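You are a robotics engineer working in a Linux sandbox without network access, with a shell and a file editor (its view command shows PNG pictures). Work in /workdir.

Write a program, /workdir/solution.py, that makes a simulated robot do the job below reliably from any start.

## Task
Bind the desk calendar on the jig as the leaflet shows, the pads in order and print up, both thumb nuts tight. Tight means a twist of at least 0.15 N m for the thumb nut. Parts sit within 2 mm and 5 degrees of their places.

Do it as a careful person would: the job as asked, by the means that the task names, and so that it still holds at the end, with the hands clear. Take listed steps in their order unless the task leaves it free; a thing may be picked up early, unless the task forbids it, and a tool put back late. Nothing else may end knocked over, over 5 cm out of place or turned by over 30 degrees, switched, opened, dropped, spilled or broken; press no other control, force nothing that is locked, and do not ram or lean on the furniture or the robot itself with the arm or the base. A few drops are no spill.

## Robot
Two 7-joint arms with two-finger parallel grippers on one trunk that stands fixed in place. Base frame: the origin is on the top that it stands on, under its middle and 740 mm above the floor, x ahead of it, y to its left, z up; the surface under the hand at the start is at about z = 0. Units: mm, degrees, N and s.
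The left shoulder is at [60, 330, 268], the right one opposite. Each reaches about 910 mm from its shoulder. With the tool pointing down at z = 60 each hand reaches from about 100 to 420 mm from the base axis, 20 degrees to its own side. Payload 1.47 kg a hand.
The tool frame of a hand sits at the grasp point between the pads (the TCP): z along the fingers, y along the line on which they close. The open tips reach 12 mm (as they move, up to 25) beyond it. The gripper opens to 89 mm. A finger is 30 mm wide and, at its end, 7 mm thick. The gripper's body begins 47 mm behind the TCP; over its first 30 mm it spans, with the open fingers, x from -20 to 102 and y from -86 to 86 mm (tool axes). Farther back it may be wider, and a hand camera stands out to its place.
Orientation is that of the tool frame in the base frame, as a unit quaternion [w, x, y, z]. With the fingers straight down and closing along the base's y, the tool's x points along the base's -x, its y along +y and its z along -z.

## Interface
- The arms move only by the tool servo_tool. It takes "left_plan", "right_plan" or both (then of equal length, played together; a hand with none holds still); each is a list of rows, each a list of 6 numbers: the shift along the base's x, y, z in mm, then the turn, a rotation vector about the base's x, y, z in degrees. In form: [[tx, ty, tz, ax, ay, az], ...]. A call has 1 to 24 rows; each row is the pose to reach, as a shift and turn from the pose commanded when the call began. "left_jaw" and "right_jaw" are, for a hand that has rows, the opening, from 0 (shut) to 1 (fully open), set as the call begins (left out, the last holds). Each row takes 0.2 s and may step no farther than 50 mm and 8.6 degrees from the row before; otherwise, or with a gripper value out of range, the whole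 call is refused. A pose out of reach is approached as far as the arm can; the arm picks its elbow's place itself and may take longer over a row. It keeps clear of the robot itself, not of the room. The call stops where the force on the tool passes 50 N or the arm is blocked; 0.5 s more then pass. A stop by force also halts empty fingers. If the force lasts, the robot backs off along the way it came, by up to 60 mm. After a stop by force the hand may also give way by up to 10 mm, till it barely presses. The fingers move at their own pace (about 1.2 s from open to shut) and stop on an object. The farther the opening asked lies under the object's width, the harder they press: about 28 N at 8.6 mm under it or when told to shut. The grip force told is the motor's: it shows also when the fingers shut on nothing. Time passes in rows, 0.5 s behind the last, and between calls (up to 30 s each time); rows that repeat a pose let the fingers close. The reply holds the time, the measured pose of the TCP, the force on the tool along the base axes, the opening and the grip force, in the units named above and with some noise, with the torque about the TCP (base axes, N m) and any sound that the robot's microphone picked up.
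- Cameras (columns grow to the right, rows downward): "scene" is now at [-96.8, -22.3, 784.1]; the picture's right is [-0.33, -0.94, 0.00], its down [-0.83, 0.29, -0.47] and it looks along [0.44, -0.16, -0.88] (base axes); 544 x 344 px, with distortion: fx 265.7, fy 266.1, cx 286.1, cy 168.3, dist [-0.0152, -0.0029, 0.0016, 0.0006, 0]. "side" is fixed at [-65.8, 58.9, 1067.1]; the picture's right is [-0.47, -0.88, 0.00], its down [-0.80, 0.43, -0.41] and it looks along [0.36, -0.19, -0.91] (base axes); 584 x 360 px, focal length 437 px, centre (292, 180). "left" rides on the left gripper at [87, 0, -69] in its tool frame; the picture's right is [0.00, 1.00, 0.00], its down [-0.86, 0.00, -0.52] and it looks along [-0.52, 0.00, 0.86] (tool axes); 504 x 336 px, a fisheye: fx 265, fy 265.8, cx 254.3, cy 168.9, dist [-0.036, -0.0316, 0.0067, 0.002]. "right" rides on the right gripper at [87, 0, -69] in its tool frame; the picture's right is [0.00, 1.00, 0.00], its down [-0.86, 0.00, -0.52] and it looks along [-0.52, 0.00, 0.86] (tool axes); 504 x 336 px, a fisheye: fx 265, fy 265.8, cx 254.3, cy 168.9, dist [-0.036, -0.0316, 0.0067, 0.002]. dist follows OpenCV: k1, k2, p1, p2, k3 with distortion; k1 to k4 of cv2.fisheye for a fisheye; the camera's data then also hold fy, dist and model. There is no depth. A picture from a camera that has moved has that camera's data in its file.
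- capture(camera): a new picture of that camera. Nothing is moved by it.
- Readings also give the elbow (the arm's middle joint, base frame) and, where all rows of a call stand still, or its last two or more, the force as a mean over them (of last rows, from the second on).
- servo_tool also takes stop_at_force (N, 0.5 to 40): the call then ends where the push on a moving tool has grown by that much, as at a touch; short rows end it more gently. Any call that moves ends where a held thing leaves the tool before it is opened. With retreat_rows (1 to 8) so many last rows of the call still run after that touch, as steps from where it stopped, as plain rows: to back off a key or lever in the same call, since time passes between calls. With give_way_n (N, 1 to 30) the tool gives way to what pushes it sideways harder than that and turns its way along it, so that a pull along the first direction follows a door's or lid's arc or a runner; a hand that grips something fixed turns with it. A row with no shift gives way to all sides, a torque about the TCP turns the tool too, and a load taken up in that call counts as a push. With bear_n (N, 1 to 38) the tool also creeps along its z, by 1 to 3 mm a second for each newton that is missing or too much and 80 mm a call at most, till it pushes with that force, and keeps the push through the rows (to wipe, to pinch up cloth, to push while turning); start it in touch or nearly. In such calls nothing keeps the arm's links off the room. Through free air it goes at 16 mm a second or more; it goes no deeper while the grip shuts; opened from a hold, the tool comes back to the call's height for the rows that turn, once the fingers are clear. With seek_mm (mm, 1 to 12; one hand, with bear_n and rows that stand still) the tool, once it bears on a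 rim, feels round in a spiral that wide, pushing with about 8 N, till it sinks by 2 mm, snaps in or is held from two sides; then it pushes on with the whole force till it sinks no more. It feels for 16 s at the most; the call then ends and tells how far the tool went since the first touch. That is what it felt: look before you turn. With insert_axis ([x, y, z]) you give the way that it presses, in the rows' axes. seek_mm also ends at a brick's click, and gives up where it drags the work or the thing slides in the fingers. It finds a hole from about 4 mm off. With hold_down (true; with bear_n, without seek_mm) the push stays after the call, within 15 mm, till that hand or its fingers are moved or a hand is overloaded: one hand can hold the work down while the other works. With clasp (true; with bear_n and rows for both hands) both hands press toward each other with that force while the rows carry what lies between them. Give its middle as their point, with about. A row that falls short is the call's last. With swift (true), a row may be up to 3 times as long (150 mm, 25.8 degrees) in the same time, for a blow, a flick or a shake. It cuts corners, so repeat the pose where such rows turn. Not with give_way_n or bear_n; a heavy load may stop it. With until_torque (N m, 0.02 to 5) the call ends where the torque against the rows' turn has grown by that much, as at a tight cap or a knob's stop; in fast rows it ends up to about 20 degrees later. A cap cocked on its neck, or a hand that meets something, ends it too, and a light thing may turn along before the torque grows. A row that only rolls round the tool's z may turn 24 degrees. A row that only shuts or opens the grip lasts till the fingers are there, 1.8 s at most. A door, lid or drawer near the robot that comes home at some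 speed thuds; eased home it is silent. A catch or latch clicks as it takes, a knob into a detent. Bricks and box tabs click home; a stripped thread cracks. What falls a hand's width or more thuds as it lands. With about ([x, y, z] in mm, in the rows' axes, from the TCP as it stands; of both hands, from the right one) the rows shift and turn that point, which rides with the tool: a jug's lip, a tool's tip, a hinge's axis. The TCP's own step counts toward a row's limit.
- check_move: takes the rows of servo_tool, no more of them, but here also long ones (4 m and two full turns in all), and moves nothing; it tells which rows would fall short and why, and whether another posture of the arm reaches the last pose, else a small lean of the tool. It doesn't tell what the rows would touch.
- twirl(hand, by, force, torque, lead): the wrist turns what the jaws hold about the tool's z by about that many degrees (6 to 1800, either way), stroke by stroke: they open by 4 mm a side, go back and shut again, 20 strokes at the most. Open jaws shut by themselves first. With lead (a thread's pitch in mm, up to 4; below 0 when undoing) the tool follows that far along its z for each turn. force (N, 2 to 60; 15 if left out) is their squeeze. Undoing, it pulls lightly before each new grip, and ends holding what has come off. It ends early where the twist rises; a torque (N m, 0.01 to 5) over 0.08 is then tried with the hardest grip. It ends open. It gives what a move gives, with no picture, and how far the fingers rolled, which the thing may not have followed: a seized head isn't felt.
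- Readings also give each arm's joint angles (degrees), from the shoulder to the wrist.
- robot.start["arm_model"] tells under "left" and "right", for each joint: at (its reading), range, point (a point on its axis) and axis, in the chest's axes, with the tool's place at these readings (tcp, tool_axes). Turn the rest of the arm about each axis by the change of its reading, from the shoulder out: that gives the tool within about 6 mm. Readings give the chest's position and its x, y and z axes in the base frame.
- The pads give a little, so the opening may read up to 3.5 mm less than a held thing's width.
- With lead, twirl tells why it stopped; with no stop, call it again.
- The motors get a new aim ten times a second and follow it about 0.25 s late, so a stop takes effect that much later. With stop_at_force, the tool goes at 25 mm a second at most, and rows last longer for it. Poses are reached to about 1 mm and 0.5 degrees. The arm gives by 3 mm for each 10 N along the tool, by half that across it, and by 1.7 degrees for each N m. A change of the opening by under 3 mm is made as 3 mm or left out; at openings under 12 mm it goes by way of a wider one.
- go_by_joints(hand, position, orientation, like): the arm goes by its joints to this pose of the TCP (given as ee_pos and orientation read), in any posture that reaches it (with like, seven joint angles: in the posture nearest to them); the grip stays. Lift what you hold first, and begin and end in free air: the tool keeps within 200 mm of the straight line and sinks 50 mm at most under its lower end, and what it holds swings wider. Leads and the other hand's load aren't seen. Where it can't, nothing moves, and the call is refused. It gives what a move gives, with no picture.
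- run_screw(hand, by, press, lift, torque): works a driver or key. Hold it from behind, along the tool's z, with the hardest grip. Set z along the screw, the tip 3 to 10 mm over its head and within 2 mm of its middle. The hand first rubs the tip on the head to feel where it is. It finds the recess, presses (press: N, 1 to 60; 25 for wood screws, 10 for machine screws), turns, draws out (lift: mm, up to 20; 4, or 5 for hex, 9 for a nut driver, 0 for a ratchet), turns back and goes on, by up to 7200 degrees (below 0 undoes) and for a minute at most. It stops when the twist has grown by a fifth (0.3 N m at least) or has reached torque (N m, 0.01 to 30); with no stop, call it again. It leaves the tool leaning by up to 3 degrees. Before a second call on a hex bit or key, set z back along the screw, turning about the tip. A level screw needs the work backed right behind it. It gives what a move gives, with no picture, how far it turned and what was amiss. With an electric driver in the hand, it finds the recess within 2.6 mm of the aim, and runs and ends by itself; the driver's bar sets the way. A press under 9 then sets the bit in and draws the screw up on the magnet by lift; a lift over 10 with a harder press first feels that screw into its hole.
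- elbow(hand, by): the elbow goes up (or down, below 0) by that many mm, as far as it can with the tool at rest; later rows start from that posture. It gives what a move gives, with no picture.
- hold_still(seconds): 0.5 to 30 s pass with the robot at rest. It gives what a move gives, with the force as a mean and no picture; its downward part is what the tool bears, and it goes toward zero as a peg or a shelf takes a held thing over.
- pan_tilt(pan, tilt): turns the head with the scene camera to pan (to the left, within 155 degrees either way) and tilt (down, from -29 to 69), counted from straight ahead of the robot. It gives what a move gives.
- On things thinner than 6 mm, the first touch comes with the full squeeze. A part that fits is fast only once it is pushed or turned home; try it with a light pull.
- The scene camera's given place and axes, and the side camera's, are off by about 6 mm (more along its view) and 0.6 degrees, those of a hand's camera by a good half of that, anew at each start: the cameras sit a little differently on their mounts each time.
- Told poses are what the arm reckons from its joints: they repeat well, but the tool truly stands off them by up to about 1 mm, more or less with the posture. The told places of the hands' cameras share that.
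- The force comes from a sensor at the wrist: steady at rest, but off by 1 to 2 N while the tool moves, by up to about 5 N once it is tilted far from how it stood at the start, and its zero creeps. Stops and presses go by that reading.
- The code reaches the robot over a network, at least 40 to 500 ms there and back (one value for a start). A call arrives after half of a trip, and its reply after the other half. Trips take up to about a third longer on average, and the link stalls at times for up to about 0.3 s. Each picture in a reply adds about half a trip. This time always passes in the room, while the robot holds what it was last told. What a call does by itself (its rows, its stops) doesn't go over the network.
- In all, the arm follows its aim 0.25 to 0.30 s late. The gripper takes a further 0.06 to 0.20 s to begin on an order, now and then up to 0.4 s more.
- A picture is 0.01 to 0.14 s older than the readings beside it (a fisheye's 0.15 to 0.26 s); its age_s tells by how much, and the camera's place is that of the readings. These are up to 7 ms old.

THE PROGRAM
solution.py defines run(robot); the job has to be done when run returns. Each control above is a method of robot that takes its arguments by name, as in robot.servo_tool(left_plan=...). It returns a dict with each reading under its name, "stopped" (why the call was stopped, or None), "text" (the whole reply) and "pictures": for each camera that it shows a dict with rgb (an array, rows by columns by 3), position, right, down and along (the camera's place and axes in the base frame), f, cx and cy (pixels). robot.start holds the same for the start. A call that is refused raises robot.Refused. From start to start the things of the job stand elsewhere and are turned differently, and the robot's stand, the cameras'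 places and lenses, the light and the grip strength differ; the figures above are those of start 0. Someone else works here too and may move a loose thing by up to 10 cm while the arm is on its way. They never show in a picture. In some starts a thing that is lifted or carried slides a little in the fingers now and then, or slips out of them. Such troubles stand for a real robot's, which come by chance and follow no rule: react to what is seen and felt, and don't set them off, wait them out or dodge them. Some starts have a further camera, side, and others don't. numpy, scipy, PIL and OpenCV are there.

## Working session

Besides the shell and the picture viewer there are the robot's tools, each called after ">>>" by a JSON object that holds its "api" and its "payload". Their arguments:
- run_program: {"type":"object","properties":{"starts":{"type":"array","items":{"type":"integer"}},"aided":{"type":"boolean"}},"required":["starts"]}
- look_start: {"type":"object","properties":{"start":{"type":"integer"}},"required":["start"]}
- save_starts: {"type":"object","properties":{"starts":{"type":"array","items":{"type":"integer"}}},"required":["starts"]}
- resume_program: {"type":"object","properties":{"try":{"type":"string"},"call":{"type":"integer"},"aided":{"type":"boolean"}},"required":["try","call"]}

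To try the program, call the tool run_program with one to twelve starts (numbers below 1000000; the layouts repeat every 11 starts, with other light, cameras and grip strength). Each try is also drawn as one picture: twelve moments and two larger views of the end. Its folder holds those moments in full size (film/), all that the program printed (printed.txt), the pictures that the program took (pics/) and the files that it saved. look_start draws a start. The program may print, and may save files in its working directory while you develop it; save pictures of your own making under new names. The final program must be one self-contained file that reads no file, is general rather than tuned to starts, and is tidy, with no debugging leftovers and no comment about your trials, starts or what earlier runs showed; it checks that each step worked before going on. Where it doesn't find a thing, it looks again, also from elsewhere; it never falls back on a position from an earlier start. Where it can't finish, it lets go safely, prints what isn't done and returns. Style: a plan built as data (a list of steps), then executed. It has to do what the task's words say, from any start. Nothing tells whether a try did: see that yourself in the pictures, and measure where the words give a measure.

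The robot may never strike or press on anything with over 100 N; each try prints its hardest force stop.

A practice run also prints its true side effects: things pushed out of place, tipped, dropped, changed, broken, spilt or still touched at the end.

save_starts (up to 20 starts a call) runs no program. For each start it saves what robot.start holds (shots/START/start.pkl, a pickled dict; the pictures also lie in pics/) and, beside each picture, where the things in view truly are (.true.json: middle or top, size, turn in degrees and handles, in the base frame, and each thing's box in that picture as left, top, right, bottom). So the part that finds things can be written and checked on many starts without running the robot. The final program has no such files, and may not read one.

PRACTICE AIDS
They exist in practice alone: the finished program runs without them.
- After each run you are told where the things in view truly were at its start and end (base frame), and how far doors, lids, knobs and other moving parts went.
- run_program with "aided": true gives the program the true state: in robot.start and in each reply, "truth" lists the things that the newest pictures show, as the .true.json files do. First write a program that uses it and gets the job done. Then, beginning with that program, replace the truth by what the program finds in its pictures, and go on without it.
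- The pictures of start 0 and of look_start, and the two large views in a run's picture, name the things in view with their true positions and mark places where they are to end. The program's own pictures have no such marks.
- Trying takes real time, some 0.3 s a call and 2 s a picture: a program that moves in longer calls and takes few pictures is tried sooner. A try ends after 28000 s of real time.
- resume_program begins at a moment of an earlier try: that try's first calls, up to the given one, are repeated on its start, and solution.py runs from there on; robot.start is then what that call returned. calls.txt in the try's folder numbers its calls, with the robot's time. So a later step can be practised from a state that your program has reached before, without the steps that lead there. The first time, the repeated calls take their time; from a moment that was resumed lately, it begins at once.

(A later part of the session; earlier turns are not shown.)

```bash
cd /workdir && ls && wc -l src/*.py && cat src/1_base.py src/2_arm.py src/3_view.py
```

```text
build.sh
camlib.py
core.py
dev.sh
dev_job.py
dev_nut.py
dev_nut2.py
dev_steps.py
dev_survey.py
dev_thread.py
devcommon.py
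devlib.py
emu.py
exp.py
fitdev.py
g1.py
g2.py
g3.py
kin.py
lg.sh
montage.py
out.sh
pics
runs
shots
solution.py
src
start0
t1.py
t10.py
t11.py
t12.py
t13.py
t2.py
t3.py
t4.py
t5.py
t6.py
t7.py
t8.py
t9.py
tile.py
vw.py
  139 src/1_base.py
  160 src/2_arm.py
  112 src/3_view.py
  306 src/4_find.py
  143 src/5_hand.py
  133 src/6_space.py
  100 src/7a_grips.py
  201 src/7b_look.py
  102 src/8_job.py
 1396 total
"""Binds the desk calendar on the jig, as its leaflet shows.

Both hand cameras are calibrated on the jig, the desk is searched for the parts, and the
steps of PLAN are then carried out one by one. Units are mm, degrees, N and N m. A pose is a
4 x 4 matrix; a part's own frame lies in the middle of its underside.
"""
import copy
import itertools
from dataclasses import dataclass

import cv2
import numpy as np
from scipy.optimize import least_squares
from scipy.spatial.transform import Rotation

# The leaflet's steps: the part, and for posts and nuts the pocket of the jig that it goes to.
PLAN = [
    ("binding post", 0),
    ("binding post", 1),
    ("back board", None),
    ("orange pad", None),
    ("yellow pad", None),
    ("pink pad", None),
    ("blue pad", None),
    ("green cover", None),
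    ("header bar", None),
    ("thumb nut", 0),
    ("thumb nut", 1),
]


@dataclass(frozen=True)
class Sheet:
    """A flat part with two holes. Its y runs along it, its x toward the holes."""
    size: tuple
    hole_x: float


CARD, PAD = Sheet((56, 150, 3), 18), Sheet((56, 150, 6), 18)
SHEETS = {"back board": CARD, "orange pad": PAD, "yellow pad": PAD, "pink pad": PAD, "blue pad": PAD,
          "green cover": CARD, "header bar": Sheet((18, 150, 9), 0)}
BRASS = ("binding post", "thumb nut")
# Colours as the logarithms of red over green, of blue over green and of green, less the wood's.
COLOURS = {
    "back board": (0.05, -0.02, -0.15),
    "orange pad": (0.15, -0.11, -0.03),
    "yellow pad": (-0.1, -0.18, 0.22),
    "pink pad": (0.02, 0.27, 0.12),
    "blue pad": (-0.37, 0.47, -0.1),
    "green cover": (-0.53, 0.02, -0.35),
    "header bar": (0.09, 0.06, -0.68),
    "jig": (-0.1, 0.15, 0.2),
    "leaflet": (-0.22, 0.25, 0.35),
}
HOLE_Y, HOLE_RADIUS = 45.0, 3.6
JIG_SIZE = (52.0, 170.0, 30.0)
POCKET_X, POCKET_SIDE, POCKET_DEPTH = 14.0, 15.0, 4.0
POST_LENGTH, POST_RADIUS, POST_HEAD, POST_HEAD_HEIGHT = 50.0, 3.0, 14.0, 3.0
NUT_RADIUS, NUT_HEIGHT, COLLAR_RADIUS, COLLAR_HEIGHT = 11.4, 14.0, 5.0, 6.0
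RAIL_HEIGHT = 17.0
LEAFLET_WIDTH, LEAFLET_HEIGHT, LEAFLET_LEAN = 420.0, 306.0, 30.0
FULL_OPENING = 89.0
TRAVEL_HEIGHT = 150.0
LEAST_EASE = 0.1
POCKET_YS = (HOLE_Y, -HOLE_Y)
POST_TOP = JIG_SIZE[2] - POCKET_DEPTH + POST_LENGTH
SYMMETRY = {"binding post": 90.0, "thumb nut": 1e-6, "header bar": 180.0}
EDGE = 0.05
WOOD = (0.25, -0.29)
COLOUR_SPREAD = (0.09, 0.11, 0.5)


class Trouble(Exception):
    """Something that was tried did not work; it may be tried again."""


# ---------------------------------------------------------------- poses

def shift(x=0.0, y=0.0, z=0.0):
    pose = np.eye(4)
    pose[:3, 3] = x, y, z
    return pose


def turn(x=0.0, y=0.0, z=0.0):
    """The turn by a rotation vector."""
    pose = np.eye(4)
    pose[:3, :3] = cv2.Rodrigues(np.radians([x, y, z], dtype=float))[0]
    return pose


def level(x, y, z, yaw=0.0):
    return shift(x, y, z) @ turn(z=yaw)


def inverse(pose):
    return np.linalg.inv(pose)


def carry(pose, points):
    return np.asarray(points, float) @ pose[:3, :3].T + pose[:3, 3]


def difference(start, goal):
    """The shift and the rotation vector, along the base axes, that lead from start to goal."""
    rotation = Rotation.from_matrix(goal[:3, :3] @ start[:3, :3].T)
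    return np.r_[goal[:3, 3] - start[:3, 3], rotation.as_rotvec(degrees=True)]


def nudged(pose, step):
    """The pose after a step as difference gives it."""
    moved = turn(*step[3:]) @ pose
    moved[:3, 3] = pose[:3, 3] + step[:3]
    return moved


def yaw_of(pose):
    return np.degrees(np.arctan2(-pose[0, 1], pose[1, 1]))


def tilt_of(pose):
    return np.degrees(np.arccos(np.clip(pose[2, 2], -1, 1)))


def wrapped(angle, period=360.0):
    return (angle + period / 2) % period - period / 2


def apart(a, b):
    """How far apart two poses are, seen from above."""
    return float(np.hypot(*(a[:2, 3] - b[:2, 3])))


def unit(vectors):
    return vectors / (np.linalg.norm(vectors, axis=-1, keepdims=True) + 1e-9)


DOWN = turn(y=180)


# ---------------------------------------------------------------- the robot's shape

# Balls round the upright arm: link, then forward, outward and up from the shoulder, and radius.
ARM_BALLS = np.array([
    (0, 0, 0, -250, 60), (0, 0, 0, -195, 50), (0, 0, 0, -140, 50),
    (1, 0, 0, -70, 50), (1, 0, -10, 0, 52),
    (2, 0, -72, 0, 50), (2, 0, -62, 60, 46), (2, 0, -35, 120, 46), (2, 0, 0, 175, 48),
    (3, 0, 0, 235, 48), (3, 45, 0, 290, 50), (3, 52, 45, 293, 48),
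    (4, 52, 78, 293, 46), (4, 15, 90, 330, 32), (4, -25, 76, 368, 46), (4, -25, 38, 368, 46),
    (4, -25, 0, 368, 48), (4, -25, 0, 420, 46), (4, -25, 0, 470, 46),
    (5, -25, 8, 505, 42), (5, -25, 52, 545, 30), (5, -25, 76, 590, 26), (5, -25, 58, 635, 44),
    (6, -25, 0, 635, 46), (6, -101, 0, 600, 43), (6, -101, 0, 645, 43), (6, -101, 0, 700, 43),
], float)
# Balls round the gripper's body and its camera, in the tool frame.
PALM_BALLS = np.array([
    (0, 0, -140, 40), (0, 18, -110, 36), (0, -18, -110, 36), (0, 0, -67, 20), (0, 25, -67, 20),
    (0, -25, -67, 20), (85, 0, -68, 24), (66, 0, -100, 16), (48, 0, -125, 16),
], float)
# Balls round one finger: across it, outward from its pad, back from its tip, and radius.
FINGER_BALLS = np.array(
    [(x, r, back, r) for x in (-12, -4, 4, 12) for back, r in ((3, 3.5), (10, 4), (18, 4.5), (26, 5))]
    + [(x, out, back, r) for x in (-8, 8) for out, back, r in ((9, 36, 9), (13, 47, 11), (28, 61, 14))],
    float)
# Balls round the mast between the arms, and round the neck and the head that it bears.
MAST_BALLS = np.array([(30, 0, 10, 42)] + [(0, 0, z, 42) for z in range(0, 330, 40)], float)
HEAD_BALLS = np.array([(-60, 0, z, 60) for z in range(360, 900, 70)], float)


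def tip_depth(opening):
    """How far the fingertips reach beyond the TCP; they close along an arc."""
    return float(np.sqrt(55.5 ** 2 - ((opening - 17) / 2) ** 2) - 30.4)


def gripper_balls(opening):
    x, out, back, radius = FINGER_BALLS.T
    fingers = [np.c_[x, side * (opening / 2 + out), tip_depth(opening) - back, radius] for side in (1, -1)]
    return np.vstack([PALM_BALLS] + fingers)


class Arm:
    """One arm's kinematics, from the model that the robot tells."""

    def __init__(self, side, start):
        model = start["arm_model"][side]
        self.outward = 1.0 if side == "left" else -1.0
        self.limits = np.array(model["range"], float)
        self.points = np.array(model["point"], float) + start["chest position"]
        self.axes = unit(np.array(model["axis"], float))
        self.tool = shift(*np.add(model["tcp"], start["chest position"]))
        self.tool[:3, :3] = Rotation.from_matrix(np.array(model["tool_axes"]).T).as_matrix()
        upright = self.links(-np.array(model["at"], float))[0]
        self.points, self.axes = self.joint_lines(upright)
        self.tool = upright[7] @ self.tool
        self.shoulder = self.points[0]

    def links(self, postures):
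        """For each posture, how the base and the seven links have moved from upright."""
        angles = np.radians(np.atleast_2d(postures))[:, :, None, None]
        cross = np.cross(np.eye(3), self.axes[:, None])
        joints = np.tile(np.eye(4), (len(angles), 7, 1, 1))
        joints[..., :3, :3] += np.sin(angles) * cross + (1 - np.cos(angles)) * (cross @ cross)
        joints[..., :3, 3] = self.points - np.einsum("njab,jb->nja", joints[..., :3, :3], self.points)
        links = np.tile(np.eye(4), (len(angles), 8, 1, 1))
        for j in range(7):
            links[:, j + 1] = links[:, j] @ joints[:, j]
        return links

    def joint_lines(self, links):
        rotations = links[:7, :3, :3]
        points = np.einsum("jab,jb->ja", rotations, self.points) + links[:7, :3, 3]
        return points, np.einsum("jab,jb->ja", rotations, self.axes)

    def tool_at(self, posture):
        return self.links(posture)[0, 7] @ self.tool

    def solve(self, goal, swivel=0.0):
        """The elbow-up posture that reaches goal with the third joint at swivel, or None."""
        reach = goal[:3, 3] - self.shoulder
        bearing = -self.outward * np.degrees(np.arctan2(reach[1], reach[0]))
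        bend = np.interp(np.hypot(*reach[:2]), (200, 450, 650, 750), (175, 130, 75, 45))
        lean = 0.6 * (145 - bend)
        posture = np.array([bearing - swivel, lean * np.cos(np.radians(swivel)), swivel, bend, 0,
                            180 - lean - bend, 0])
        seen = self.tool_at(posture)
        roll = np.degrees(np.arctan2(goal[:3, 0] @ seen[:3, 1], goal[:3, 0] @ seen[:3, 0]))
        posture[6] = -self.outward * roll
        posture = self.follow(posture, goal, (0, 1, 3, 4, 5, 6))
        if posture is not None:
            posture[6] = wrapped(posture[6])
        return posture

    def follow(self, posture, goal, joints=range(7)):
        """Where the least motion of these joints takes the arm to reach goal, or None."""
        posture, joints = np.array(posture, float), list(joints)
        for _ in range(30):
            links = self.links(posture)[0]
            tool = links[7] @ self.tool
            error = difference(tool, goal)
            if np.abs(error).max() < 0.02:
                return posture
            points, axes = self.joint_lines(links)
            jacobian = np.c_[np.cross(axes, tool[:3, 3] - points) / 300, axes].T[:, joints]
            error[:3] = np.degrees(error[:3] / 300)
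            step = jacobian.T @ np.linalg.solve(jacobian @ jacobian.T + 1e-4 * np.eye(6), error)
            posture[joints] += step * min(1.0, 20 / np.abs(step).max())
        return None

    def comfort(self, posture):
        """Degrees left to the nearest joint limit, to a straight elbow or to a straight wrist."""
        room = np.minimum(posture - self.limits[:, 0], self.limits[:, 1] - posture)
        room[3] = min(3 * room[3], posture[3] - 35)
        room[5] = min(room[5], posture[5] - 5)
        room[6] -= 8
        return float(room.min())

    def balls(self, postures, opening, load=None):
        """Centres (posture, ball, xyz) and radii: the arm's, then the gripper's, then its load's."""
        links = self.links(postures)
        own = links[:, ARM_BALLS[:, 0].astype(int)]
        upright = self.shoulder + ARM_BALLS[:, 1:4] * (1, self.outward, 1)
        arm = np.einsum("nkab,kb->nka", own[..., :3, :3], upright) + own[..., :3, 3]
        rest = gripper_balls(opening) if load is None else np.vstack([gripper_balls(opening), load])
        tools = links[:, 7] @ self.tool
        hand = np.einsum("nab,kb->nka", tools[:, :3, :3], rest[:, :3]) + tools[:, None, :3, 3]
        return np.concatenate([arm, hand], axis=1), np.r_[ARM_BALLS[:, 4], rest[:, 3]]


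def box(pose, x, y, z):
    """A box that spans these ranges in the frame of pose."""
    spans = np.array([x, y, z], float)
    return inverse(pose @ shift(*spans.mean(axis=1))), (spans[:, 1] - spans[:, 0]) / 2


def gap_to_boxes(centres, radii, boxes):
    into, half = (np.array(column)[:, None] for column in zip(*boxes))
    outside = np.abs(centres @ into[..., :3, :3].swapaxes(-1, -2) + into[..., None, :3, 3]) - half[:, None]
    distance = np.linalg.norm(np.maximum(outside, 0), axis=-1) + np.minimum(outside.max(axis=-1), 0)
    return (distance - radii).min()


def gap_between(centres, radii, other_centres, other_radii):
    distance = np.linalg.norm(centres[..., :, None, :] - other_centres[..., None, :, :], axis=-1)
    return (distance - radii[:, None] - other_radii).min()


def room_boxes(jig):
    """The walls and the shelves round the desk that the jig is bolted to."""
    wide, high = (-2000, 2000), (-100, 2000)
    return [
        box(jig, wide, (645, 900), high),
        box(jig, wide, (-800, -505), high),
        box(jig, (405, 700), wide, high),
        box(jig, (235, 700), wide, (530, 2000)),
        box(jig @ shift(235, 0, 530) @ turn(y=35), (0, 400), wide, (0, 100)),
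    ]


def leaflet_box(leaflet):
    return box(leaflet @ turn(y=LEAFLET_LEAN), (0, 130), (-LEAFLET_WIDTH / 2, LEAFLET_WIDTH / 2), (0, LEAFLET_HEIGHT))


# ---------------------------------------------------------------- pictures

class View:
    """One picture with its camera. mount corrects the camera's told place, in its own axes."""

    def __init__(self, picture, robot_balls, leaflet=None, mount=(0.0,) * 6):
        axes = np.array([picture["right"], picture["down"], picture["along"]]).T
        self.told = shift(*picture["position"])
        self.told[:3, :3] = Rotation.from_matrix(axes).as_matrix()
        self.camera = self.told @ small_motion(mount)
        self.focal = np.array([picture["f"], picture.get("fy", picture["f"])])
        self.centre = np.array([picture["cx"], picture["cy"]])
        self.fisheye = picture.get("model") == "fisheye"
        self.lens = np.array(picture.get("dist", np.zeros(5)), float)
        height, width = picture["rgb"].shape[:2]
        pixels = np.stack(np.meshgrid(np.arange(1.5, width, 4), np.arange(1.5, height, 4)), axis=-1)
        rays = self.rays(pixels)
        free = self.free_of(rays, *robot_balls)
        if leaflet is not None:
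            free &= self.beside(rays, leaflet)
        if self.fisheye:
            free &= np.linalg.norm(pixels - self.centre, axis=-1) < 0.98 * self.focal[0]
        self.free = cv2.resize(np.float32(free), (width, height), interpolation=cv2.INTER_NEAREST)
        tone = np.log(np.float32(picture["rgb"]) + 6)
        colour = np.dstack([tone[..., 0] - tone[..., 1], tone[..., 2] - tone[..., 1], tone[..., 1]])
        coarse = cv2.resize(colour, free.shape[::-1], interpolation=cv2.INTER_AREA)
        self.colour = colour - np.float32(wood_among(coarse[free & (rays[..., 2] < -0.5)]))
        self.balanced = np.exp(self.colour[..., 2:] + np.insert(self.colour[..., :2], 1, 0, axis=-1))
        self.brass = self.balanced @ np.float32([0.5, 0.5, -1])

    def free_of(self, rays, centres, radii):
        """Which rays pass all these balls."""
        offsets = centres - self.camera[:3, 3]
        distances = np.linalg.norm(offsets, axis=1)
        ahead = distances > radii + 10
        grazing = np.sqrt(1 - (radii[ahead] / distances[ahead]) ** 2)
        hit = (rays @ unit(offsets[ahead]).T > grazing).any(axis=-1)
        return cv2.dilate(np.uint8(hit), np.ones((3, 3))) == 0

    def beside(self, rays, leaflet):
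        """Which rays miss the leaflet, whose drawings look like the parts."""
        into = inverse(leaflet @ turn(y=LEAFLET_LEAN))
        eye, rays = carry(into, self.camera[:3, 3]), rays @ into[:3, :3].T
        depth = -eye[0] / np.where(rays[..., 0] == 0, 1e-9, rays[..., 0])
        across, up = eye[1] + depth * rays[..., 1], eye[2] + depth * rays[..., 2]
        return (depth < 0) | (np.abs(across) > LEAFLET_WIDTH / 2) | (up < 10) | (up > LEAFLET_HEIGHT)

    def project(self, points, camera=None):
        seen = carry(inverse(self.camera if camera is None else camera), points)
        x, y, z = seen[..., 0], seen[..., 1], seen[..., 2]
        if self.fisheye:
            radius = np.hypot(x, y) + 1e-9
            angle = np.minimum(np.arctan2(radius, z), 1.3)
            scale = angle * np.polyval([*self.lens[::-1], 1], angle ** 2) / radius
            x, y = x * scale, y * scale
        else:
            k1, k2, p1, p2, k3 = self.lens
            x, y = x / np.maximum(z, 1), y / np.maximum(z, 1)
            r2 = np.minimum(x * x + y * y, 4)
            scale = np.polyval([k3, k2, k1, 1], r2)
            x, y = (x * scale + 2 * p1 * x * y + p2 * (r2 + 2 * x * x),
                    y * scale + 2 * p2 * x * y + p1 * (r2 + 2 * y * y))
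        return np.stack([x, y], axis=-1) * self.focal + self.centre

    def rays(self, pixels):
        plain = ((np.asarray(pixels, float) - self.centre) / self.focal).reshape(-1, 1, 2)
        undistort = cv2.fisheye.undistortPoints if self.fisheye else cv2.undistortPoints
        straight = undistort(plain, np.eye(3), self.lens).reshape(np.shape(pixels))
        return unit(np.insert(straight, 2, 1.0, axis=-1)) @ self.camera[:3, :3].T

    def on_level(self, pixels, z):
        """The points at height z that these pixels show."""
        rays, eye = self.rays(pixels), self.camera[:3, 3]
        return eye + rays * (z - eye[2]) / np.minimum(rays[..., 2:], -0.02)

    def grain(self, point):
        """How many mm a pixel spans at this point."""
        return np.linalg.norm(point - self.camera[:3, 3]) / self.focal[0]

    def shows(self, points):
        """The share of these points that lie in the picture, with no part of the robot before them."""
        return float(np.mean(sample(self.free, self.project(np.atleast_2d(points))) > 0.5))

    def likeness(self, name):
        """For each pixel, from 0 to 1, how much it has this thing's colour. Walnut has the desk's
        hue, but in any shade it is darker and bluer."""
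        offset = (self.colour - np.float32(COLOURS[name])) / np.float32(COLOUR_SPREAD)
        if name == "header bar":
            return np.exp(-0.1 * offset[..., 0] ** 4) * np.clip(self.colour @ np.float32([0, 1.6, -0.8]), 0, 1)
        return np.exp(-0.5 * (offset ** 2).sum(axis=-1))


def small_motion(step):
    return shift(*step[:3]) @ turn(*step[3:])


def sample(image, pixels, order=cv2.INTER_LINEAR):
    """The image's values at these pixels; zero outside it."""
    places = np.float32(pixels).reshape(len(pixels), -1, 2)
    return cv2.remap(image, places, None, order).reshape(pixels.shape[:-1] + image.shape[2:])


def wood_among(colours):
    """The colour of the desk's wood: the commonest one near that of wood in white light."""
    wood = np.array([*WOOD, 5.0])
    for width in (0.16, 0.1, 0.07, 0.05):
        near = colours[np.linalg.norm(colours[:, :2] - wood[:2], axis=1) < width]
        if len(near) > 50:
            wood = np.median(near, axis=0)
    return wood
```

```bash
cd /workdir && cat src/4_find.py
```

```text
# ---------------------------------------------------------------- finding things in a picture

def rectangle(width, length, z, x=0.0, y=0.0):
    return np.array([(x + a * width / 2, y + b * length / 2, z) for a, b in ((-1, -1), (1, -1), (1, 1), (-1, 1))])


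def ring(radius, z, x=0.0, y=0.0):
    angles = np.radians(np.arange(0, 360, 10))
    return np.c_[x + radius * np.cos(angles), y + radius * np.sin(angles), np.full(len(angles), z)]


def shape_of(name):
    """The convex bodies whose outline shows this thing, and the openings in its top."""
    if name == "jig":
        return [rectangle(*JIG_SIZE)], [rectangle(POCKET_SIDE, POCKET_SIDE, JIG_SIZE[2], POCKET_X, y)
                                        for y in (-HOLE_Y, HOLE_Y)]
    if name == "binding post":
        head = [rectangle(POST_HEAD, POST_HEAD, z) for z in (0, POST_HEAD_HEIGHT)]
        shaft = [ring(POST_RADIUS, POST_HEAD_HEIGHT), ring(POST_RADIUS, POST_LENGTH - 9),
                 ring(POST_RADIUS - 1, POST_LENGTH)]
        return [np.vstack(head), np.vstack(shaft)], []
    if name == "thumb nut":
        collar = [ring(COLLAR_RADIUS, z) for z in (0, COLLAR_HEIGHT)]
        return [np.vstack(collar), np.vstack([ring(NUT_RADIUS, z) for z in (COLLAR_HEIGHT, NUT_HEIGHT)])], []
    sheet = SHEETS[name]
    levels = (sheet.size[2], 0) if name == "header bar" else (sheet.size[2],)
    body = np.vstack([rectangle(*sheet.size[:2], z) for z in levels])
    return [body], [ring(HOLE_RADIUS, sheet.size[2], sheet.hole_x, y) for y in (-HOLE_Y, HOLE_Y)]


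SHAPES = {name: shape_of(name) for name in ["jig", "binding post", "thumb nut", *SHEETS]}


def outline(view, name, pose):
    """Points on the thing's visible edges in its own frame, with their outward directions in the
    picture, and whether each lies on an opening."""
    def flat(points):
        seen = carry(inverse(view.camera) @ pose, points)
        return seen[:, :2] / np.maximum(seen[:, 2:], 1)

    bodies, openings = SHAPES[name]
    hulls = [body[cv2.convexHull(np.float32(flat(body)), returnPoints=False)[:, 0]] for body in bodies + openings]
    found = []
    for index, hull in enumerate(hulls):
        sides = np.roll(hull, -1, axis=0) - hull
        pixels = view.project(carry(pose, np.vstack([hull, hull[:1]])))
        run = np.r_[0, np.cumsum(np.linalg.norm(np.diff(pixels, axis=0), axis=1) + 1e-6)]
        count = int(np.clip(run[-1] / 2, 12, 140))
        along = np.interp((np.arange(count) + 0.5) * run[-1] / count, run, np.arange(len(run)))
        side = along.astype(int)
        points = hull[side] + sides[side] * (along - side)[:, None]
        ahead = unit(view.project(carry(pose, points + 0.1 * unit(sides[side]))) - view.project(carry(pose, points)))
        opening = index >= len(bodies)
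        keep = np.ones(count, bool)
        for other in hulls[:len(bodies)]:
            if other is not hull and not opening:
                border = np.float32(flat(other))
                keep &= [cv2.pointPolygonTest(border, tuple(point), False) < 0 for point in flat(points)]
        outward = ahead[:, ::-1] * ((-1, 1) if opening else (1, -1))
        found.append((points[keep], outward[keep], np.full(keep.sum(), opening)))
    return [np.concatenate(column) for column in zip(*found)]


def edges_near(view, image, pixels, outward, reach):
    """The edge within reach of each pixel: how far outward it lies, and how strong it is. In an
    image of one channel, only a fall counts as an edge."""
    steps = np.arange(-reach - 1, reach + 1.01, 0.25)
    line = pixels[:, None] + steps[:, None] * outward[:, None]
    across = (outward[:, ::-1] * (1, -1))[:, None]
    profile = sum(sample(image, line + k * across, cv2.INTER_CUBIC) for k in (-1, 0, 1)) / 3
    fall = profile[:, :-6] - profile[:, 6:]
    strength = fall if image.ndim == 2 else np.linalg.norm(fall, axis=2)
    steps = steps[3:-3]
    peak = np.clip((strength * np.exp(-0.5 * (steps / reach) ** 2)).argmax(axis=1), 1, len(steps) - 2)
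    before, at, after = (strength[np.arange(len(pixels)), peak + k] for k in (-1, 0, 1))
    offset = steps[peak] + 0.25 * np.clip(0.5 * (before - after) / np.minimum(before - 2 * at + after, -1e-6), -1, 1)
    return offset, np.where(np.abs(offset) < reach, at, 0)


@dataclass
class Sighting:
    """A thing's pose as fitted to a picture, and the edges that bear it out."""
    name: str
    pose: np.ndarray
    grain: float        # mm to a pixel
    miss: float         # how many pixels the edges lie off, on average
    shown: float        # the share of its outline that the picture shows
    support: float      # the share of that where an edge lies as it should
    openings: float     # the same for the openings in its top
    points: np.ndarray
    pixels: np.ndarray
    outward: np.ndarray


def fit(view, name, pose, freedom, reach):
    """Lays the thing's outline on the picture's edges within reach mm of it. freedom tells, along
    and round its own axes, how far from pose it may well be."""
    freedom = np.array(freedom, float)
    rough, fine = (view.brass, view.brass) if name in BRASS else (view.likeness(name), view.balanced)
    values = np.zeros(6)
    widest = max(3.0, reach / view.grain(pose[:3, 3]))
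    for span in (*np.geomspace(widest, 2.0, 2 + int(np.log2(widest))), 1.5):
        now = pose @ small_motion(values * freedom)
        points, outward, opening = outline(view, name, now)
        pixels = view.project(carry(now, points))
        shown = sample(view.free, pixels) > 0.5
        offset, strength = edges_near(view, rough if span > 3.5 else fine, pixels, outward, span)
        used = shown & (strength > EDGE)
        pixels += offset[:, None] * outward

        def misses(values):
            placed = carry(pose @ small_motion(values * freedom), points)
            return ((view.project(placed) - pixels) * outward).sum(axis=1)

        scale = max(0.3, span / 4)
        for _ in range(6):
            miss = misses(values)
            slope = np.array([misses(values + 1e-3 * step) - miss for step in np.eye(6)]).T / 1e-3
            weighted = slope.T * used / (scale ** 2 + miss ** 2) / 4
            values -= np.linalg.solve(weighted @ slope + np.eye(6), weighted @ miss + values)
    miss = np.where(used, np.abs(misses(values)), 1.5)
    good, pose = shown & (miss < 0.9), pose @ small_motion(values * freedom)
    support, openings = (good[part].sum() / max(shown[part].sum(), 1) for part in (~opening, opening))
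    return Sighting(name, pose, view.grain(pose[:3, 3]), (miss[shown].sum() + 1) / (shown.sum() + 1),
                    shown[~opening].mean(), support, openings, points[good], pixels[good], outward[good])


def best_places(view, name, z, inside, around, region, cell, yaws, count=3):
    """The level poses in region (x, y, reach) where the top view at height z shows this thing's
    colour inside a shape, another one around it and an edge between them; the best come first."""
    x, y, reach = region
    local = np.arange(-260, 261, cell)
    radius = max(np.hypot(*np.meshgrid(local, local))[around(*np.meshgrid(local, local))]) // cell + 1
    local = np.arange(-radius, radius + 1) * cell
    steps = np.arange(-(reach // cell) - radius, reach // cell + radius + 1) * cell
    pixels = view.project(np.stack(np.meshgrid(x + steps, y + steps, z, indexing="ij"), axis=-1)[:, :, 0])
    free = sample(view.free, pixels)
    like = (sample(view.likeness(name), pixels) - 0.5) * free
    rim = cv2.morphologyEx(sample(view.balanced, pixels), cv2.MORPH_GRADIENT, np.ones((3, 3))).max(axis=2)
    rim = np.minimum(rim / 0.2, 1) * free
    scores = []
    for yaw in np.radians(yaws):
        u = local[:, None] * np.cos(yaw) + local * np.sin(yaw)
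        v = local * np.cos(yaw) - local[:, None] * np.sin(yaw)
        within, outside = np.float32(inside(u, v)), np.float32(around(u, v) & ~inside(u, v))
        border = cv2.dilate(within, np.ones((3, 3))) * outside
        core = cv2.erode(within, np.ones((5, 5)))
        score = cv2.filter2D(like, -1, within / within.sum() - outside / outside.sum())
        score += 0.3 * cv2.filter2D(rim, -1, border / border.sum() - 0.5 * core / core.sum())
        scores.append(score[int(radius):-int(radius), int(radius):-int(radius)])
    scores, steps, places = np.array(scores), steps[int(radius):-int(radius)], []
    for _ in range(count):
        k, i, j = np.unravel_index(scores.argmax(), scores.shape)
        places.append((scores[k, i, j], level(x + steps[i], y + steps[j], z, yaws[k])))
        scores[:, np.hypot(steps[:, None] - steps[i], steps - steps[j]) < 30] = -1
    return places


def coloured_as(view, seen):
    """The name of the colour that the top of this flat thing is most like."""
    top = SHAPES[seen.name][0][0]
    grid = np.stack(np.meshgrid(np.linspace(-0.7, 0.7, 7), np.linspace(-0.9, 0.9, 21), 1), axis=-1).reshape(-1, 3)
    pixels = view.project(carry(seen.pose, grid * top.max(axis=0)))
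    colours = sample(view.colour, pixels)[sample(view.free, pixels) > 0.5]
    if len(colours) < 20:
        return None
    colour = np.median(colours, axis=0)
    return min(COLOURS, key=lambda name: np.linalg.norm((colour - COLOURS[name]) / COLOUR_SPREAD))


def find_flat(view, name, z, region, cell=2.5):
    """A sighting of the jig or of a sheet that lies in region with its underside near z, or None."""
    width, length, height = JIG_SIZE if name == "jig" else SHEETS[name].size
    places = best_places(view, name, z + height,
                         lambda u, v: (np.abs(u) <= width / 2) & (np.abs(v) <= length / 2),
                         lambda u, v: (np.abs(u) <= width / 2 + 10) & (np.abs(v) <= length / 2 + 10),
                         region, cell, np.arange(-90, 90, 4))
    freedom = (10, 10, 5, 0, 0, 10)
    sightings = [fit(view, name, place @ level(0, 0, -height, way), freedom, 2 * cell)
                 for score, place in places if score > 0.15 for way in (0, 180)]
    support, openings, grain = {"jig": (0.6, -1, 9), "header bar": (0.7, 0.65, 1.45)}.get(name, (0.8, 0.7, 1.45))
    sightings = [seen for seen in sightings if seen.shown > 0.5 and seen.support > support
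                 and seen.openings > openings and seen.grain < grain and coloured_as(view, seen) == name]
    return max(sightings, key=lambda seen: seen.support + seen.openings, default=None)


def rested(view, seen):
    """The sighting of a sheet, set down on the desk or on the rails if it lies about that high."""
    for floor in (0.0, RAIL_HEIGHT):
        if abs(seen.pose[2, 3] - floor) < 7:
            top = carry(seen.pose, [(0, 0, SHEETS[seen.name].size[2])])
            place = view.on_level(view.project(top), top[0, 2] - seen.pose[2, 3] + floor)[0]
            return fit(view, seen.name, level(*place[:2], floor, yaw_of(seen.pose)), (5, 5, 0.3, 0, 0, 3), 2.0)
    return seen


def find_leaflet(view, jig):
    """The pose of the middle of the leaflet's lower edge, or None."""
    half = LEAFLET_WIDTH / 2
    (score, pose), = best_places(
        view, "leaflet", 8.0, lambda u, v: (u >= 0) & (u <= 36) & (np.abs(v) <= half),
        lambda u, v: (u >= -12) & (u <= 36) & (np.abs(v) <= half + 30),
        (jig[0, 3] + 200, jig[1, 3] + 80, 240), 4.0, np.arange(-20, 21, 2), 1)
    return pose @ shift(z=-8) if score > 0.35 else None


def rests_of(name, upright):
    """The ways in which a brass part may stand or lie on a level top."""
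    if upright:
        return [turn(z=yaw) for yaw in ((0,) if name == "thumb nut" else range(0, 90, 15))]
    slope = np.degrees(np.arctan2(POST_HEAD / 2 - POST_RADIUS, POST_LENGTH - 9 - POST_HEAD_HEIGHT))
    lying = shift(z=NUT_RADIUS) @ turn(y=90) if name == "thumb nut" else shift(z=POST_HEAD / 2) @ turn(y=90 + slope)
    return [turn(z=yaw) @ lying for yaw in range(0, 360, 10)]


def silhouette(view, name, pose, corner, size):
    """The pixels that the thing covers in a window of the picture."""
    mask = np.zeros(size[::-1], np.uint8)
    for body in SHAPES[name][0]:
        if name not in BRASS:
            rim = np.linspace(body, body[:, None], 10).reshape(-1, 3)
            body = np.vstack([rim, rim * (1, 1, 0)])
        hull = cv2.convexHull(np.int32(np.round(8 * (view.project(carry(pose, body)) - corner))))
        cv2.fillConvexPoly(mask, hull, 1, shift=3)
    return mask


def without(view, things):
    """The view with these things, each a name and a pose, counted as hiding what is behind them."""
    rest = copy.copy(view)
    for name, pose in things:
        mask = silhouette(view, name, pose, np.zeros(2), view.free.shape[::-1])
        rest.free = rest.free * (1 - cv2.dilate(mask, np.ones((9, 9))))
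    return rest


def brass_blobs(view):
    """Each patch of brass in the picture, as the corner of a window and the mask within it."""
    blue = cv2.GaussianBlur(view.colour[..., 1], (0, 0), 0.7)
    near = cv2.dilate(np.uint8(blue < -0.4), np.ones((7, 7))) > 0
    mask = near & ((blue < -0.28) & (view.brass > 0.06) | (view.brass > 0.16)) & (view.free > 0.5)
    mask = cv2.morphologyEx(np.uint8(mask), cv2.MORPH_CLOSE, np.ones((3, 3)))
    for contour in cv2.findContours(mask, cv2.RETR_EXTERNAL, cv2.CHAIN_APPROX_NONE)[0]:
        x, y, width, height = cv2.boundingRect(contour)
        margin = max(width, height)
        corner = np.array([x - margin, y - margin])
        blob, hull = np.zeros((2, height + 2 * margin, width + 2 * margin), np.uint8)
        cv2.drawContours(blob, [contour - corner], 0, 1, cv2.FILLED)
        cv2.fillConvexPoly(hull, cv2.convexHull(contour - corner), 1)
        if blob.sum() >= 25:
            window = np.stack(np.meshgrid(*map(np.arange, blob.shape[::-1])), axis=-1) + corner
            glint = sample(view.colour[..., 2], window) > 0.3
            yield corner, blob | hull & glint


def middle_of(mask):
    return np.argwhere(mask).mean(axis=0)[::-1]


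def laid_on(view, name, rest, floor, corner, blob):
    """The pose in which the part, resting so, covers the blob, and how well it does."""
    middle = (0, 0, 0.4 * POST_LENGTH if name == "binding post" else 0.7 * NUT_HEIGHT)
    height = floor + carry(rest, middle)[2]
    pose = shift(*view.on_level([corner + middle_of(blob)], height)[0] - carry(rest, middle)) @ rest
    for _ in range(2):
        mask = silhouette(view, name, pose, corner, blob.shape[::-1])
        if mask.any():
            now, then = view.on_level([corner + middle_of(mask), corner + middle_of(blob)], height)
            pose = shift(*then - now) @ pose
    mask = silhouette(view, name, pose, corner, blob.shape[::-1])
    return (mask & blob).sum() / (mask | blob).sum(), name, pose


def find_brass(view, floor=0.0):
    """Sightings of the posts and nuts that rest on a top at this height, and the places of brass
    that could not be made out."""
    found, doubts = [], []
    for corner, blob in brass_blobs(view):
        place = view.on_level([corner + middle_of(blob)], floor + 10)[0]
        grain = view.grain(place)
        if grain > 2.2 or not 100 < blob.sum() * grain ** 2 < 2000:
            continue
        for upright, least, coarsest in ((True, 0.7, 1.6), (False, 0.8, 0.9)):
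            if grain > coarsest:
                continue
            matches = [laid_on(view, name, rest, floor, corner, blob)
                       for name in BRASS for rest in rests_of(name, upright)]
            matches = sorted(matches, key=lambda match: -match[0])[:4]
            sightings = [fit(view, name, pose, level_freedom(name, pose), 2.0)
                         for overlap, name, pose in matches if overlap > max(0.5, matches[0][0] - 0.15)]
            seen = min(sightings, key=lambda seen: seen.miss, default=None)
            if seen and seen.support > least and seen.shown > 0.9:
                found.append(seen)
                break
        else:
            doubts.append(place)
    return found, doubts


def level_freedom(name, pose):
    """How a brass part that rests on a level top can be off, in its own frame."""
    if tilt_of(pose) > 45:
        return 0.5, 5, 5, 10, 0, 0
    return 5, 5, 0.5, 0, 0, 0 if name == "thumb nut" else 15
```

```bash
cd /workdir && cat src/5_hand.py src/6_space.py
```

```text
# ---------------------------------------------------------------- the hands

class Hand:
    """One arm with its gripper and its camera."""

    def __init__(self, robot, side, reading):
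        self.robot, self.side, self.reading = robot, side, reading
        self.arm = Arm(side, reading)
        self.mount = np.zeros(6)
        self.jig = None     # where the jig stands as this hand reckons
        self.part = None    # what it holds
        self.grip = None    # the tool's pose in the frame of that part

    def read(self, name):
        return np.array(self.reading[f"{self.side}_{name}"], float)

    @property
    def pose(self):
        pose = shift(*self.read("ee_pos"))
        pose[:3, :3] = Rotation.from_quat(np.roll(self.read("orientation"), -1)).as_matrix()
        return pose

    @property
    def posture(self):
        return self.read("joint angles")

    @property
    def opening(self):
        return float(self.read("opening"))

    def call(self, control, **arguments):
        """Calls one of the robot's controls, and tells why it was stopped, or None."""
        try:
            reply = getattr(self.robot, control)(**arguments)
        except self.robot.Refused as refusal:
            raise Trouble(f"the robot refused {control}: {refusal}") from None
        self.reading.update(reply)
        return reply["stopped"]

    def play(self, rows, opening=None, **stops):
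        if opening is not None:
            stops[f"{self.side}_jaw"] = float(np.clip(opening / FULL_OPENING, 0, 1))
        return self.call("servo_tool", **{f"{self.side}_plan": np.round(rows, 3).tolist()}, **stops)

    def slide(self, goal, row=30.0, opening=None, **stops):
        """Goes straight toward goal in rows of this length, and tells what stopped it, or None."""
        while True:
            step = difference(self.pose, goal)
            count = int(max(np.linalg.norm(step[:3]) / row, np.linalg.norm(step[3:]) / 7)) + 1
            shares = np.arange(1, min(count, 23) + 1) / count
            stopped = self.play(np.outer(np.r_[shares, shares[-1]], step), opening, **stops)
            if stopped or count <= 23:
                return stopped
            if np.abs(difference(self.pose, goal)).sum() > np.abs(step).sum() - 2:
                return "the arm gets no farther"

    def move(self, goal, row=30.0, opening=None, **stops):
        """Goes straight to goal, through what should be free air."""
        stopped = self.slide(goal, row, opening, **stops)
        if stopped or np.abs(difference(self.pose, goal)).max() > 4:
            raise Trouble(f"the {self.side} hand did not get through ({stopped or 'out of reach'})")

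    def settle(self, goal, row=10.0):
        """Goes to a goal nearby as exactly as the joints, which stick a little, allow."""
        for _ in range(3):
            self.move(goal, row)
            error = difference(self.pose, goal)
            if np.hypot(*error[:2]) < 0.5 and np.abs(error[2:]).max() < 1:
                return

    def lower(self, depth, row=1.5, force=3.0):
        """Goes down by depth or till something is touched, and tells whether that happened."""
        return self.slide(shift(z=-depth) @ self.pose, row, stop_at_force=force) is not None

    def ease_down(self, goal, enough, force):
        """Lowers the tool toward goal till it is under the height enough, and tells whether it got
        there. Where it is held up, it lifts a little and tries beside, in a widening spiral."""
        centre, deepest, tries = goal, np.inf, 0
        while tries < 16:
            bearing, radius = 2.4 * tries, 0.5 * np.sqrt(tries)
            aim = nudged(centre, radius * np.array([np.cos(bearing), np.sin(bearing), 0, 0, 0, 0.4 * np.sin(tries)]))
            self.settle(shift(z=self.pose[2, 3] - aim[2, 3]) @ aim)
            self.slide(aim, 2.0, stop_at_force=force)
            if self.pose[2, 3] < enough:
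                return True
            if self.pose[2, 3] < deepest - 2.5:
                centre, deepest, tries = aim, self.pose[2, 3], 0
            tries += 1
            self.move(shift(z=2) @ self.pose)
        return False

    def rise(self, height, row=25.0):
        """Goes straight up till the TCP is at least this high."""
        if self.pose[2, 3] < height - 5:
            self.move(shift(z=height - self.pose[2, 3]) @ self.pose, row)

    def jaws(self, opening):
        self.play(np.zeros((4 + int(abs(opening - self.opening) / 12), 6)), opening)

    def go(self, posture):
        pose = self.arm.tool_at(posture)
        orientation = np.roll(Rotation.from_matrix(pose[:3, :3]).as_quat(), 1)
        stopped = self.call("go_by_joints", hand=self.side, position=pose[:3, 3].tolist(),
                            orientation=orientation.tolist(), like=np.round(posture, 2).tolist())
        if stopped:
            raise Trouble(f"the {self.side} arm was stopped on its way ({stopped})")

    def load(self):
        """Balls round the held part, in the tool frame."""
        if self.part is None:
            return None
        corners = np.vstack(SHAPES[self.part.name][0])
        low, high = np.r_[corners.min(axis=0)[:2], 0], corners.max(axis=0)
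        spans = [np.linspace(a, b, int((b - a) / 22) + 2) for a, b in zip(low, high)]
        centres = carry(inverse(self.grip), list(itertools.product(*spans)))
        return np.c_[centres, np.full(len(centres), 5.0)]


@dataclass(eq=False)
class Part:
    name: str
    pose: np.ndarray
    grain: float = 0.0      # of the picture that told this pose
    bound: bool = False     # it sits in its place on the jig

    def update(self, seen):
        """Takes the sighting's pose; of poses that look alike, the one nearest to its own."""
        spin = yaw_of(inverse(seen.pose) @ self.pose)
        self.pose = seen.pose @ turn(z=spin - wrapped(spin, SYMMETRY.get(self.name, 360.0)))
        self.grain = seen.grain

    def boxes(self):
        bodies = SHAPES[self.name][0]
        return [box(self.pose, *zip(body.min(axis=0) * (1, 1, 0), body.max(axis=0))) for body in bodies]


def rack_boxes(card):
    """The piece of pad board, with its two rails, that a card lies on."""
    foot = level(card[0, 3], card[1, 3], 0, yaw_of(card))
    rails = [box(foot, (-47, 47), (y - 6, y + 6), (0, RAIL_HEIGHT)) for y in (-50, 50)]
    return rails + [box(foot, (-47, 47), (-93, 93), (0, 7))]


# ---------------------------------------------------------------- moving about the desk

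class Desk:
    """The robot at its desk: what stands where, and how the arms get about in it."""

    def __init__(self, robot):
        self.robot = robot
        reading = dict(robot.start)
        self.hands = [Hand(robot, side, reading) for side in ("left", "right")]
        self.jig = None
        self.leaflet = None
        self.parts = []
        self.racks = {}

    def other(self, hand):
        return self.hands[hand is self.hands[0]]

    def loose(self, *names):
        held = [hand.part for hand in self.hands]
        return [part for part in self.parts if part.name in names and not part.bound and part not in held]

    def missing(self):
        """The names of the parts that are not on record as often as the plan needs them."""
        needed, known = [name for name, _ in PLAN], [part.name for part in self.parts]
        return [name for name in dict.fromkeys(needed) if known.count(name) < needed.count(name)]

    def stack(self):
        """The height of what is bound so far."""
        return JIG_SIZE[2] + sum(SHEETS[part.name].size[2] for part in self.parts if part.bound and part.name in SHEETS)

    def low_boxes(self, skip=None):
        """Boxes round all that lies on the desk but the part skip, and round the desk itself."""
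        return [box(np.eye(4), (-2000, 2000), (-2000, 2000), (-99, -9)), *itertools.chain(*self.racks.values()),
                box(self.jig, (-26, 26), (-85, 85), (0, 30)), box(self.jig, (-10, 10), (-101, 101), (0, 7)),
                *(part_box for part in self.parts if part is not skip for part_box in part.boxes())]

    def ease(self, hand, postures, opening, low, idle=None, load=None):
        """How freely the arm holds these postures: 1 with room to spare, under 0 when it does not.
        idle is the other arm's posture, if not its present one."""
        other = self.other(hand)
        centres, radii = hand.arm.balls(postures, opening, load)
        beyond, sizes = other.arm.balls(other.posture if idle is None else idle, FULL_OPENING)
        robot = np.vstack([np.c_[beyond[0], sizes], MAST_BALLS, HEAD_BALLS])
        link = np.r_[ARM_BALLS[:, 0], np.full(len(radii) - len(ARM_BALLS), 7)]
        shoulder, arm, wrist, tool, forearm = (
            (centres[:, links], radii[links])
            for links in (link <= 2, link >= 2, link >= 5, link == 7, (link == 5) | (link == 6)))
        return min(
            1.0,
            gap_to_boxes(*arm, room_boxes(self.jig)) / 40,
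            gap_to_boxes(*arm, [leaflet_box(self.leaflet)]) / 25,
            gap_between(*arm, robot[:, :3], robot[:, 3]) / 35,
            gap_between(*wrist, *shoulder) / 35,
            gap_to_boxes(*forearm, low) / 30,
            gap_to_boxes(*tool, low) / 7,
            min(hand.arm.comfort(posture) for posture in np.atleast_2d(postures)) / 20)

    def reach(self, hand, poses, opening, low, idle=None, beat=0.0):
        """The ease and the first posture of the best way through these poses, if it beats beat."""
        best = (beat, None)
        gripper = gripper_balls(opening)
        centres = np.array([carry(pose, gripper[:, :3]) for pose in poses])
        most = min(1.0, gap_to_boxes(centres, gripper[:, 3], [*low, leaflet_box(self.leaflet)]) / 7)
        for swivel in (0, -20, 20, -40, 40, -60):
            strain = abs(swivel) / 400
            postures = [hand.arm.solve(poses[0], swivel) if most - strain > best[0] else None]
            if postures[0] is None and swivel == 0:
                break
            for pose in poses[1:]:
                postures.append(None if postures[-1] is None else hand.arm.follow(postures[-1], pose))
            if postures[-1] is not None:
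                ease = self.ease(hand, postures, opening, low, idle) - strain
                best = (ease, postures[0]) if ease > best[0] else best
        return best

    def way_ease(self, hand, start, goal):
        """The ease of the way from one posture to another, as go_by_joints takes it."""
        postures = np.linspace(start, goal, int(np.abs(goal - start).max() / 5) + 3)
        track = (hand.arm.links(postures)[:, 7] @ hand.arm.tool)[:, :3, 3]
        stray = np.linalg.norm(track - np.linspace(track[0], track[-1], len(track)), axis=1).max()
        if stray > 170 or track[:, 2].min() < max(min(track[0, 2], track[-1, 2]), TRAVEL_HEIGHT) - 30:
            return -1.0
        return self.ease(hand, postures[1:], hand.opening, self.low_boxes(hand.part), load=hand.load())

    def travel(self, hand, goal):
        """Takes the arm to this posture, by way of another one where the direct way is tight."""
        hand.rise(TRAVEL_HEIGHT)
        start = hand.posture
        if np.abs(goal - start).max() < 2:
            return
        wanted = 0.8 * min(self.way_ease(hand, end, end) for end in (start, goal))
        ease, route = self.way_ease(hand, start, goal), [goal]
        chance = np.random.default_rng(0)
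        for tried in range(1500):
            if ease >= wanted * (1 - tried / 1500):
                break
            shares = chance.uniform(0.25, 0.75) + chance.uniform(-0.3, 0.3, 7) * (0.3, 1, 0.3, 1, 1, 1, 1)
            via = start + shares * (goal - start) + chance.normal(size=7) * (12, 12, 8, 25, 0, 0, 20)
            via[4:6] = 0, 180 - via[3] - via[1] * np.cos(np.radians(via[2]))
            first = self.way_ease(hand, start, via)
            both = min(first, self.way_ease(hand, via, goal)) if first > ease else -1
            if both > ease:
                ease, route = both, [via, goal]
        if ease < min(wanted, 0.15):
            raise Trouble(f"the {hand.side} arm has no free way")
        for posture in route:
            hand.go(posture)

    def parks(self, hand):
        """Postures in which the arm may wait on its own side: two plain ones, and two with the
        shoulder turned out of the other arm's way."""
        found, room = [], [*room_boxes(self.jig), leaflet_box(self.leaflet)]
        for swivels in ((0, 25), (-135,)):
            roomy = []
            for bearing in (45, 30, 10, -10):
                foot = level(*hand.arm.shoulder[:2], 0, hand.arm.outward * bearing)
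                postures = (hand.arm.solve(foot @ level(330, 0, 230, 180) @ DOWN, swivel) for swivel in swivels)
                roomy += [posture for posture in postures if posture is not None and gap_to_boxes(
                    *hand.arm.balls(posture, FULL_OPENING), room) > 28][:1]
            found += roomy[:1] + roomy[1:][-1:]
        return found or [hand.posture]

    def park(self, hand, posture=None):
        posture = self.parks(hand)[0] if posture is None else posture
        if np.abs(hand.posture - posture).max() > 15:
            self.travel(hand, posture)


def above(tool):
    """This tool pose, raised to the height for travel."""
    return shift(z=TRAVEL_HEIGHT - tool[2, 3]) @ tool
```

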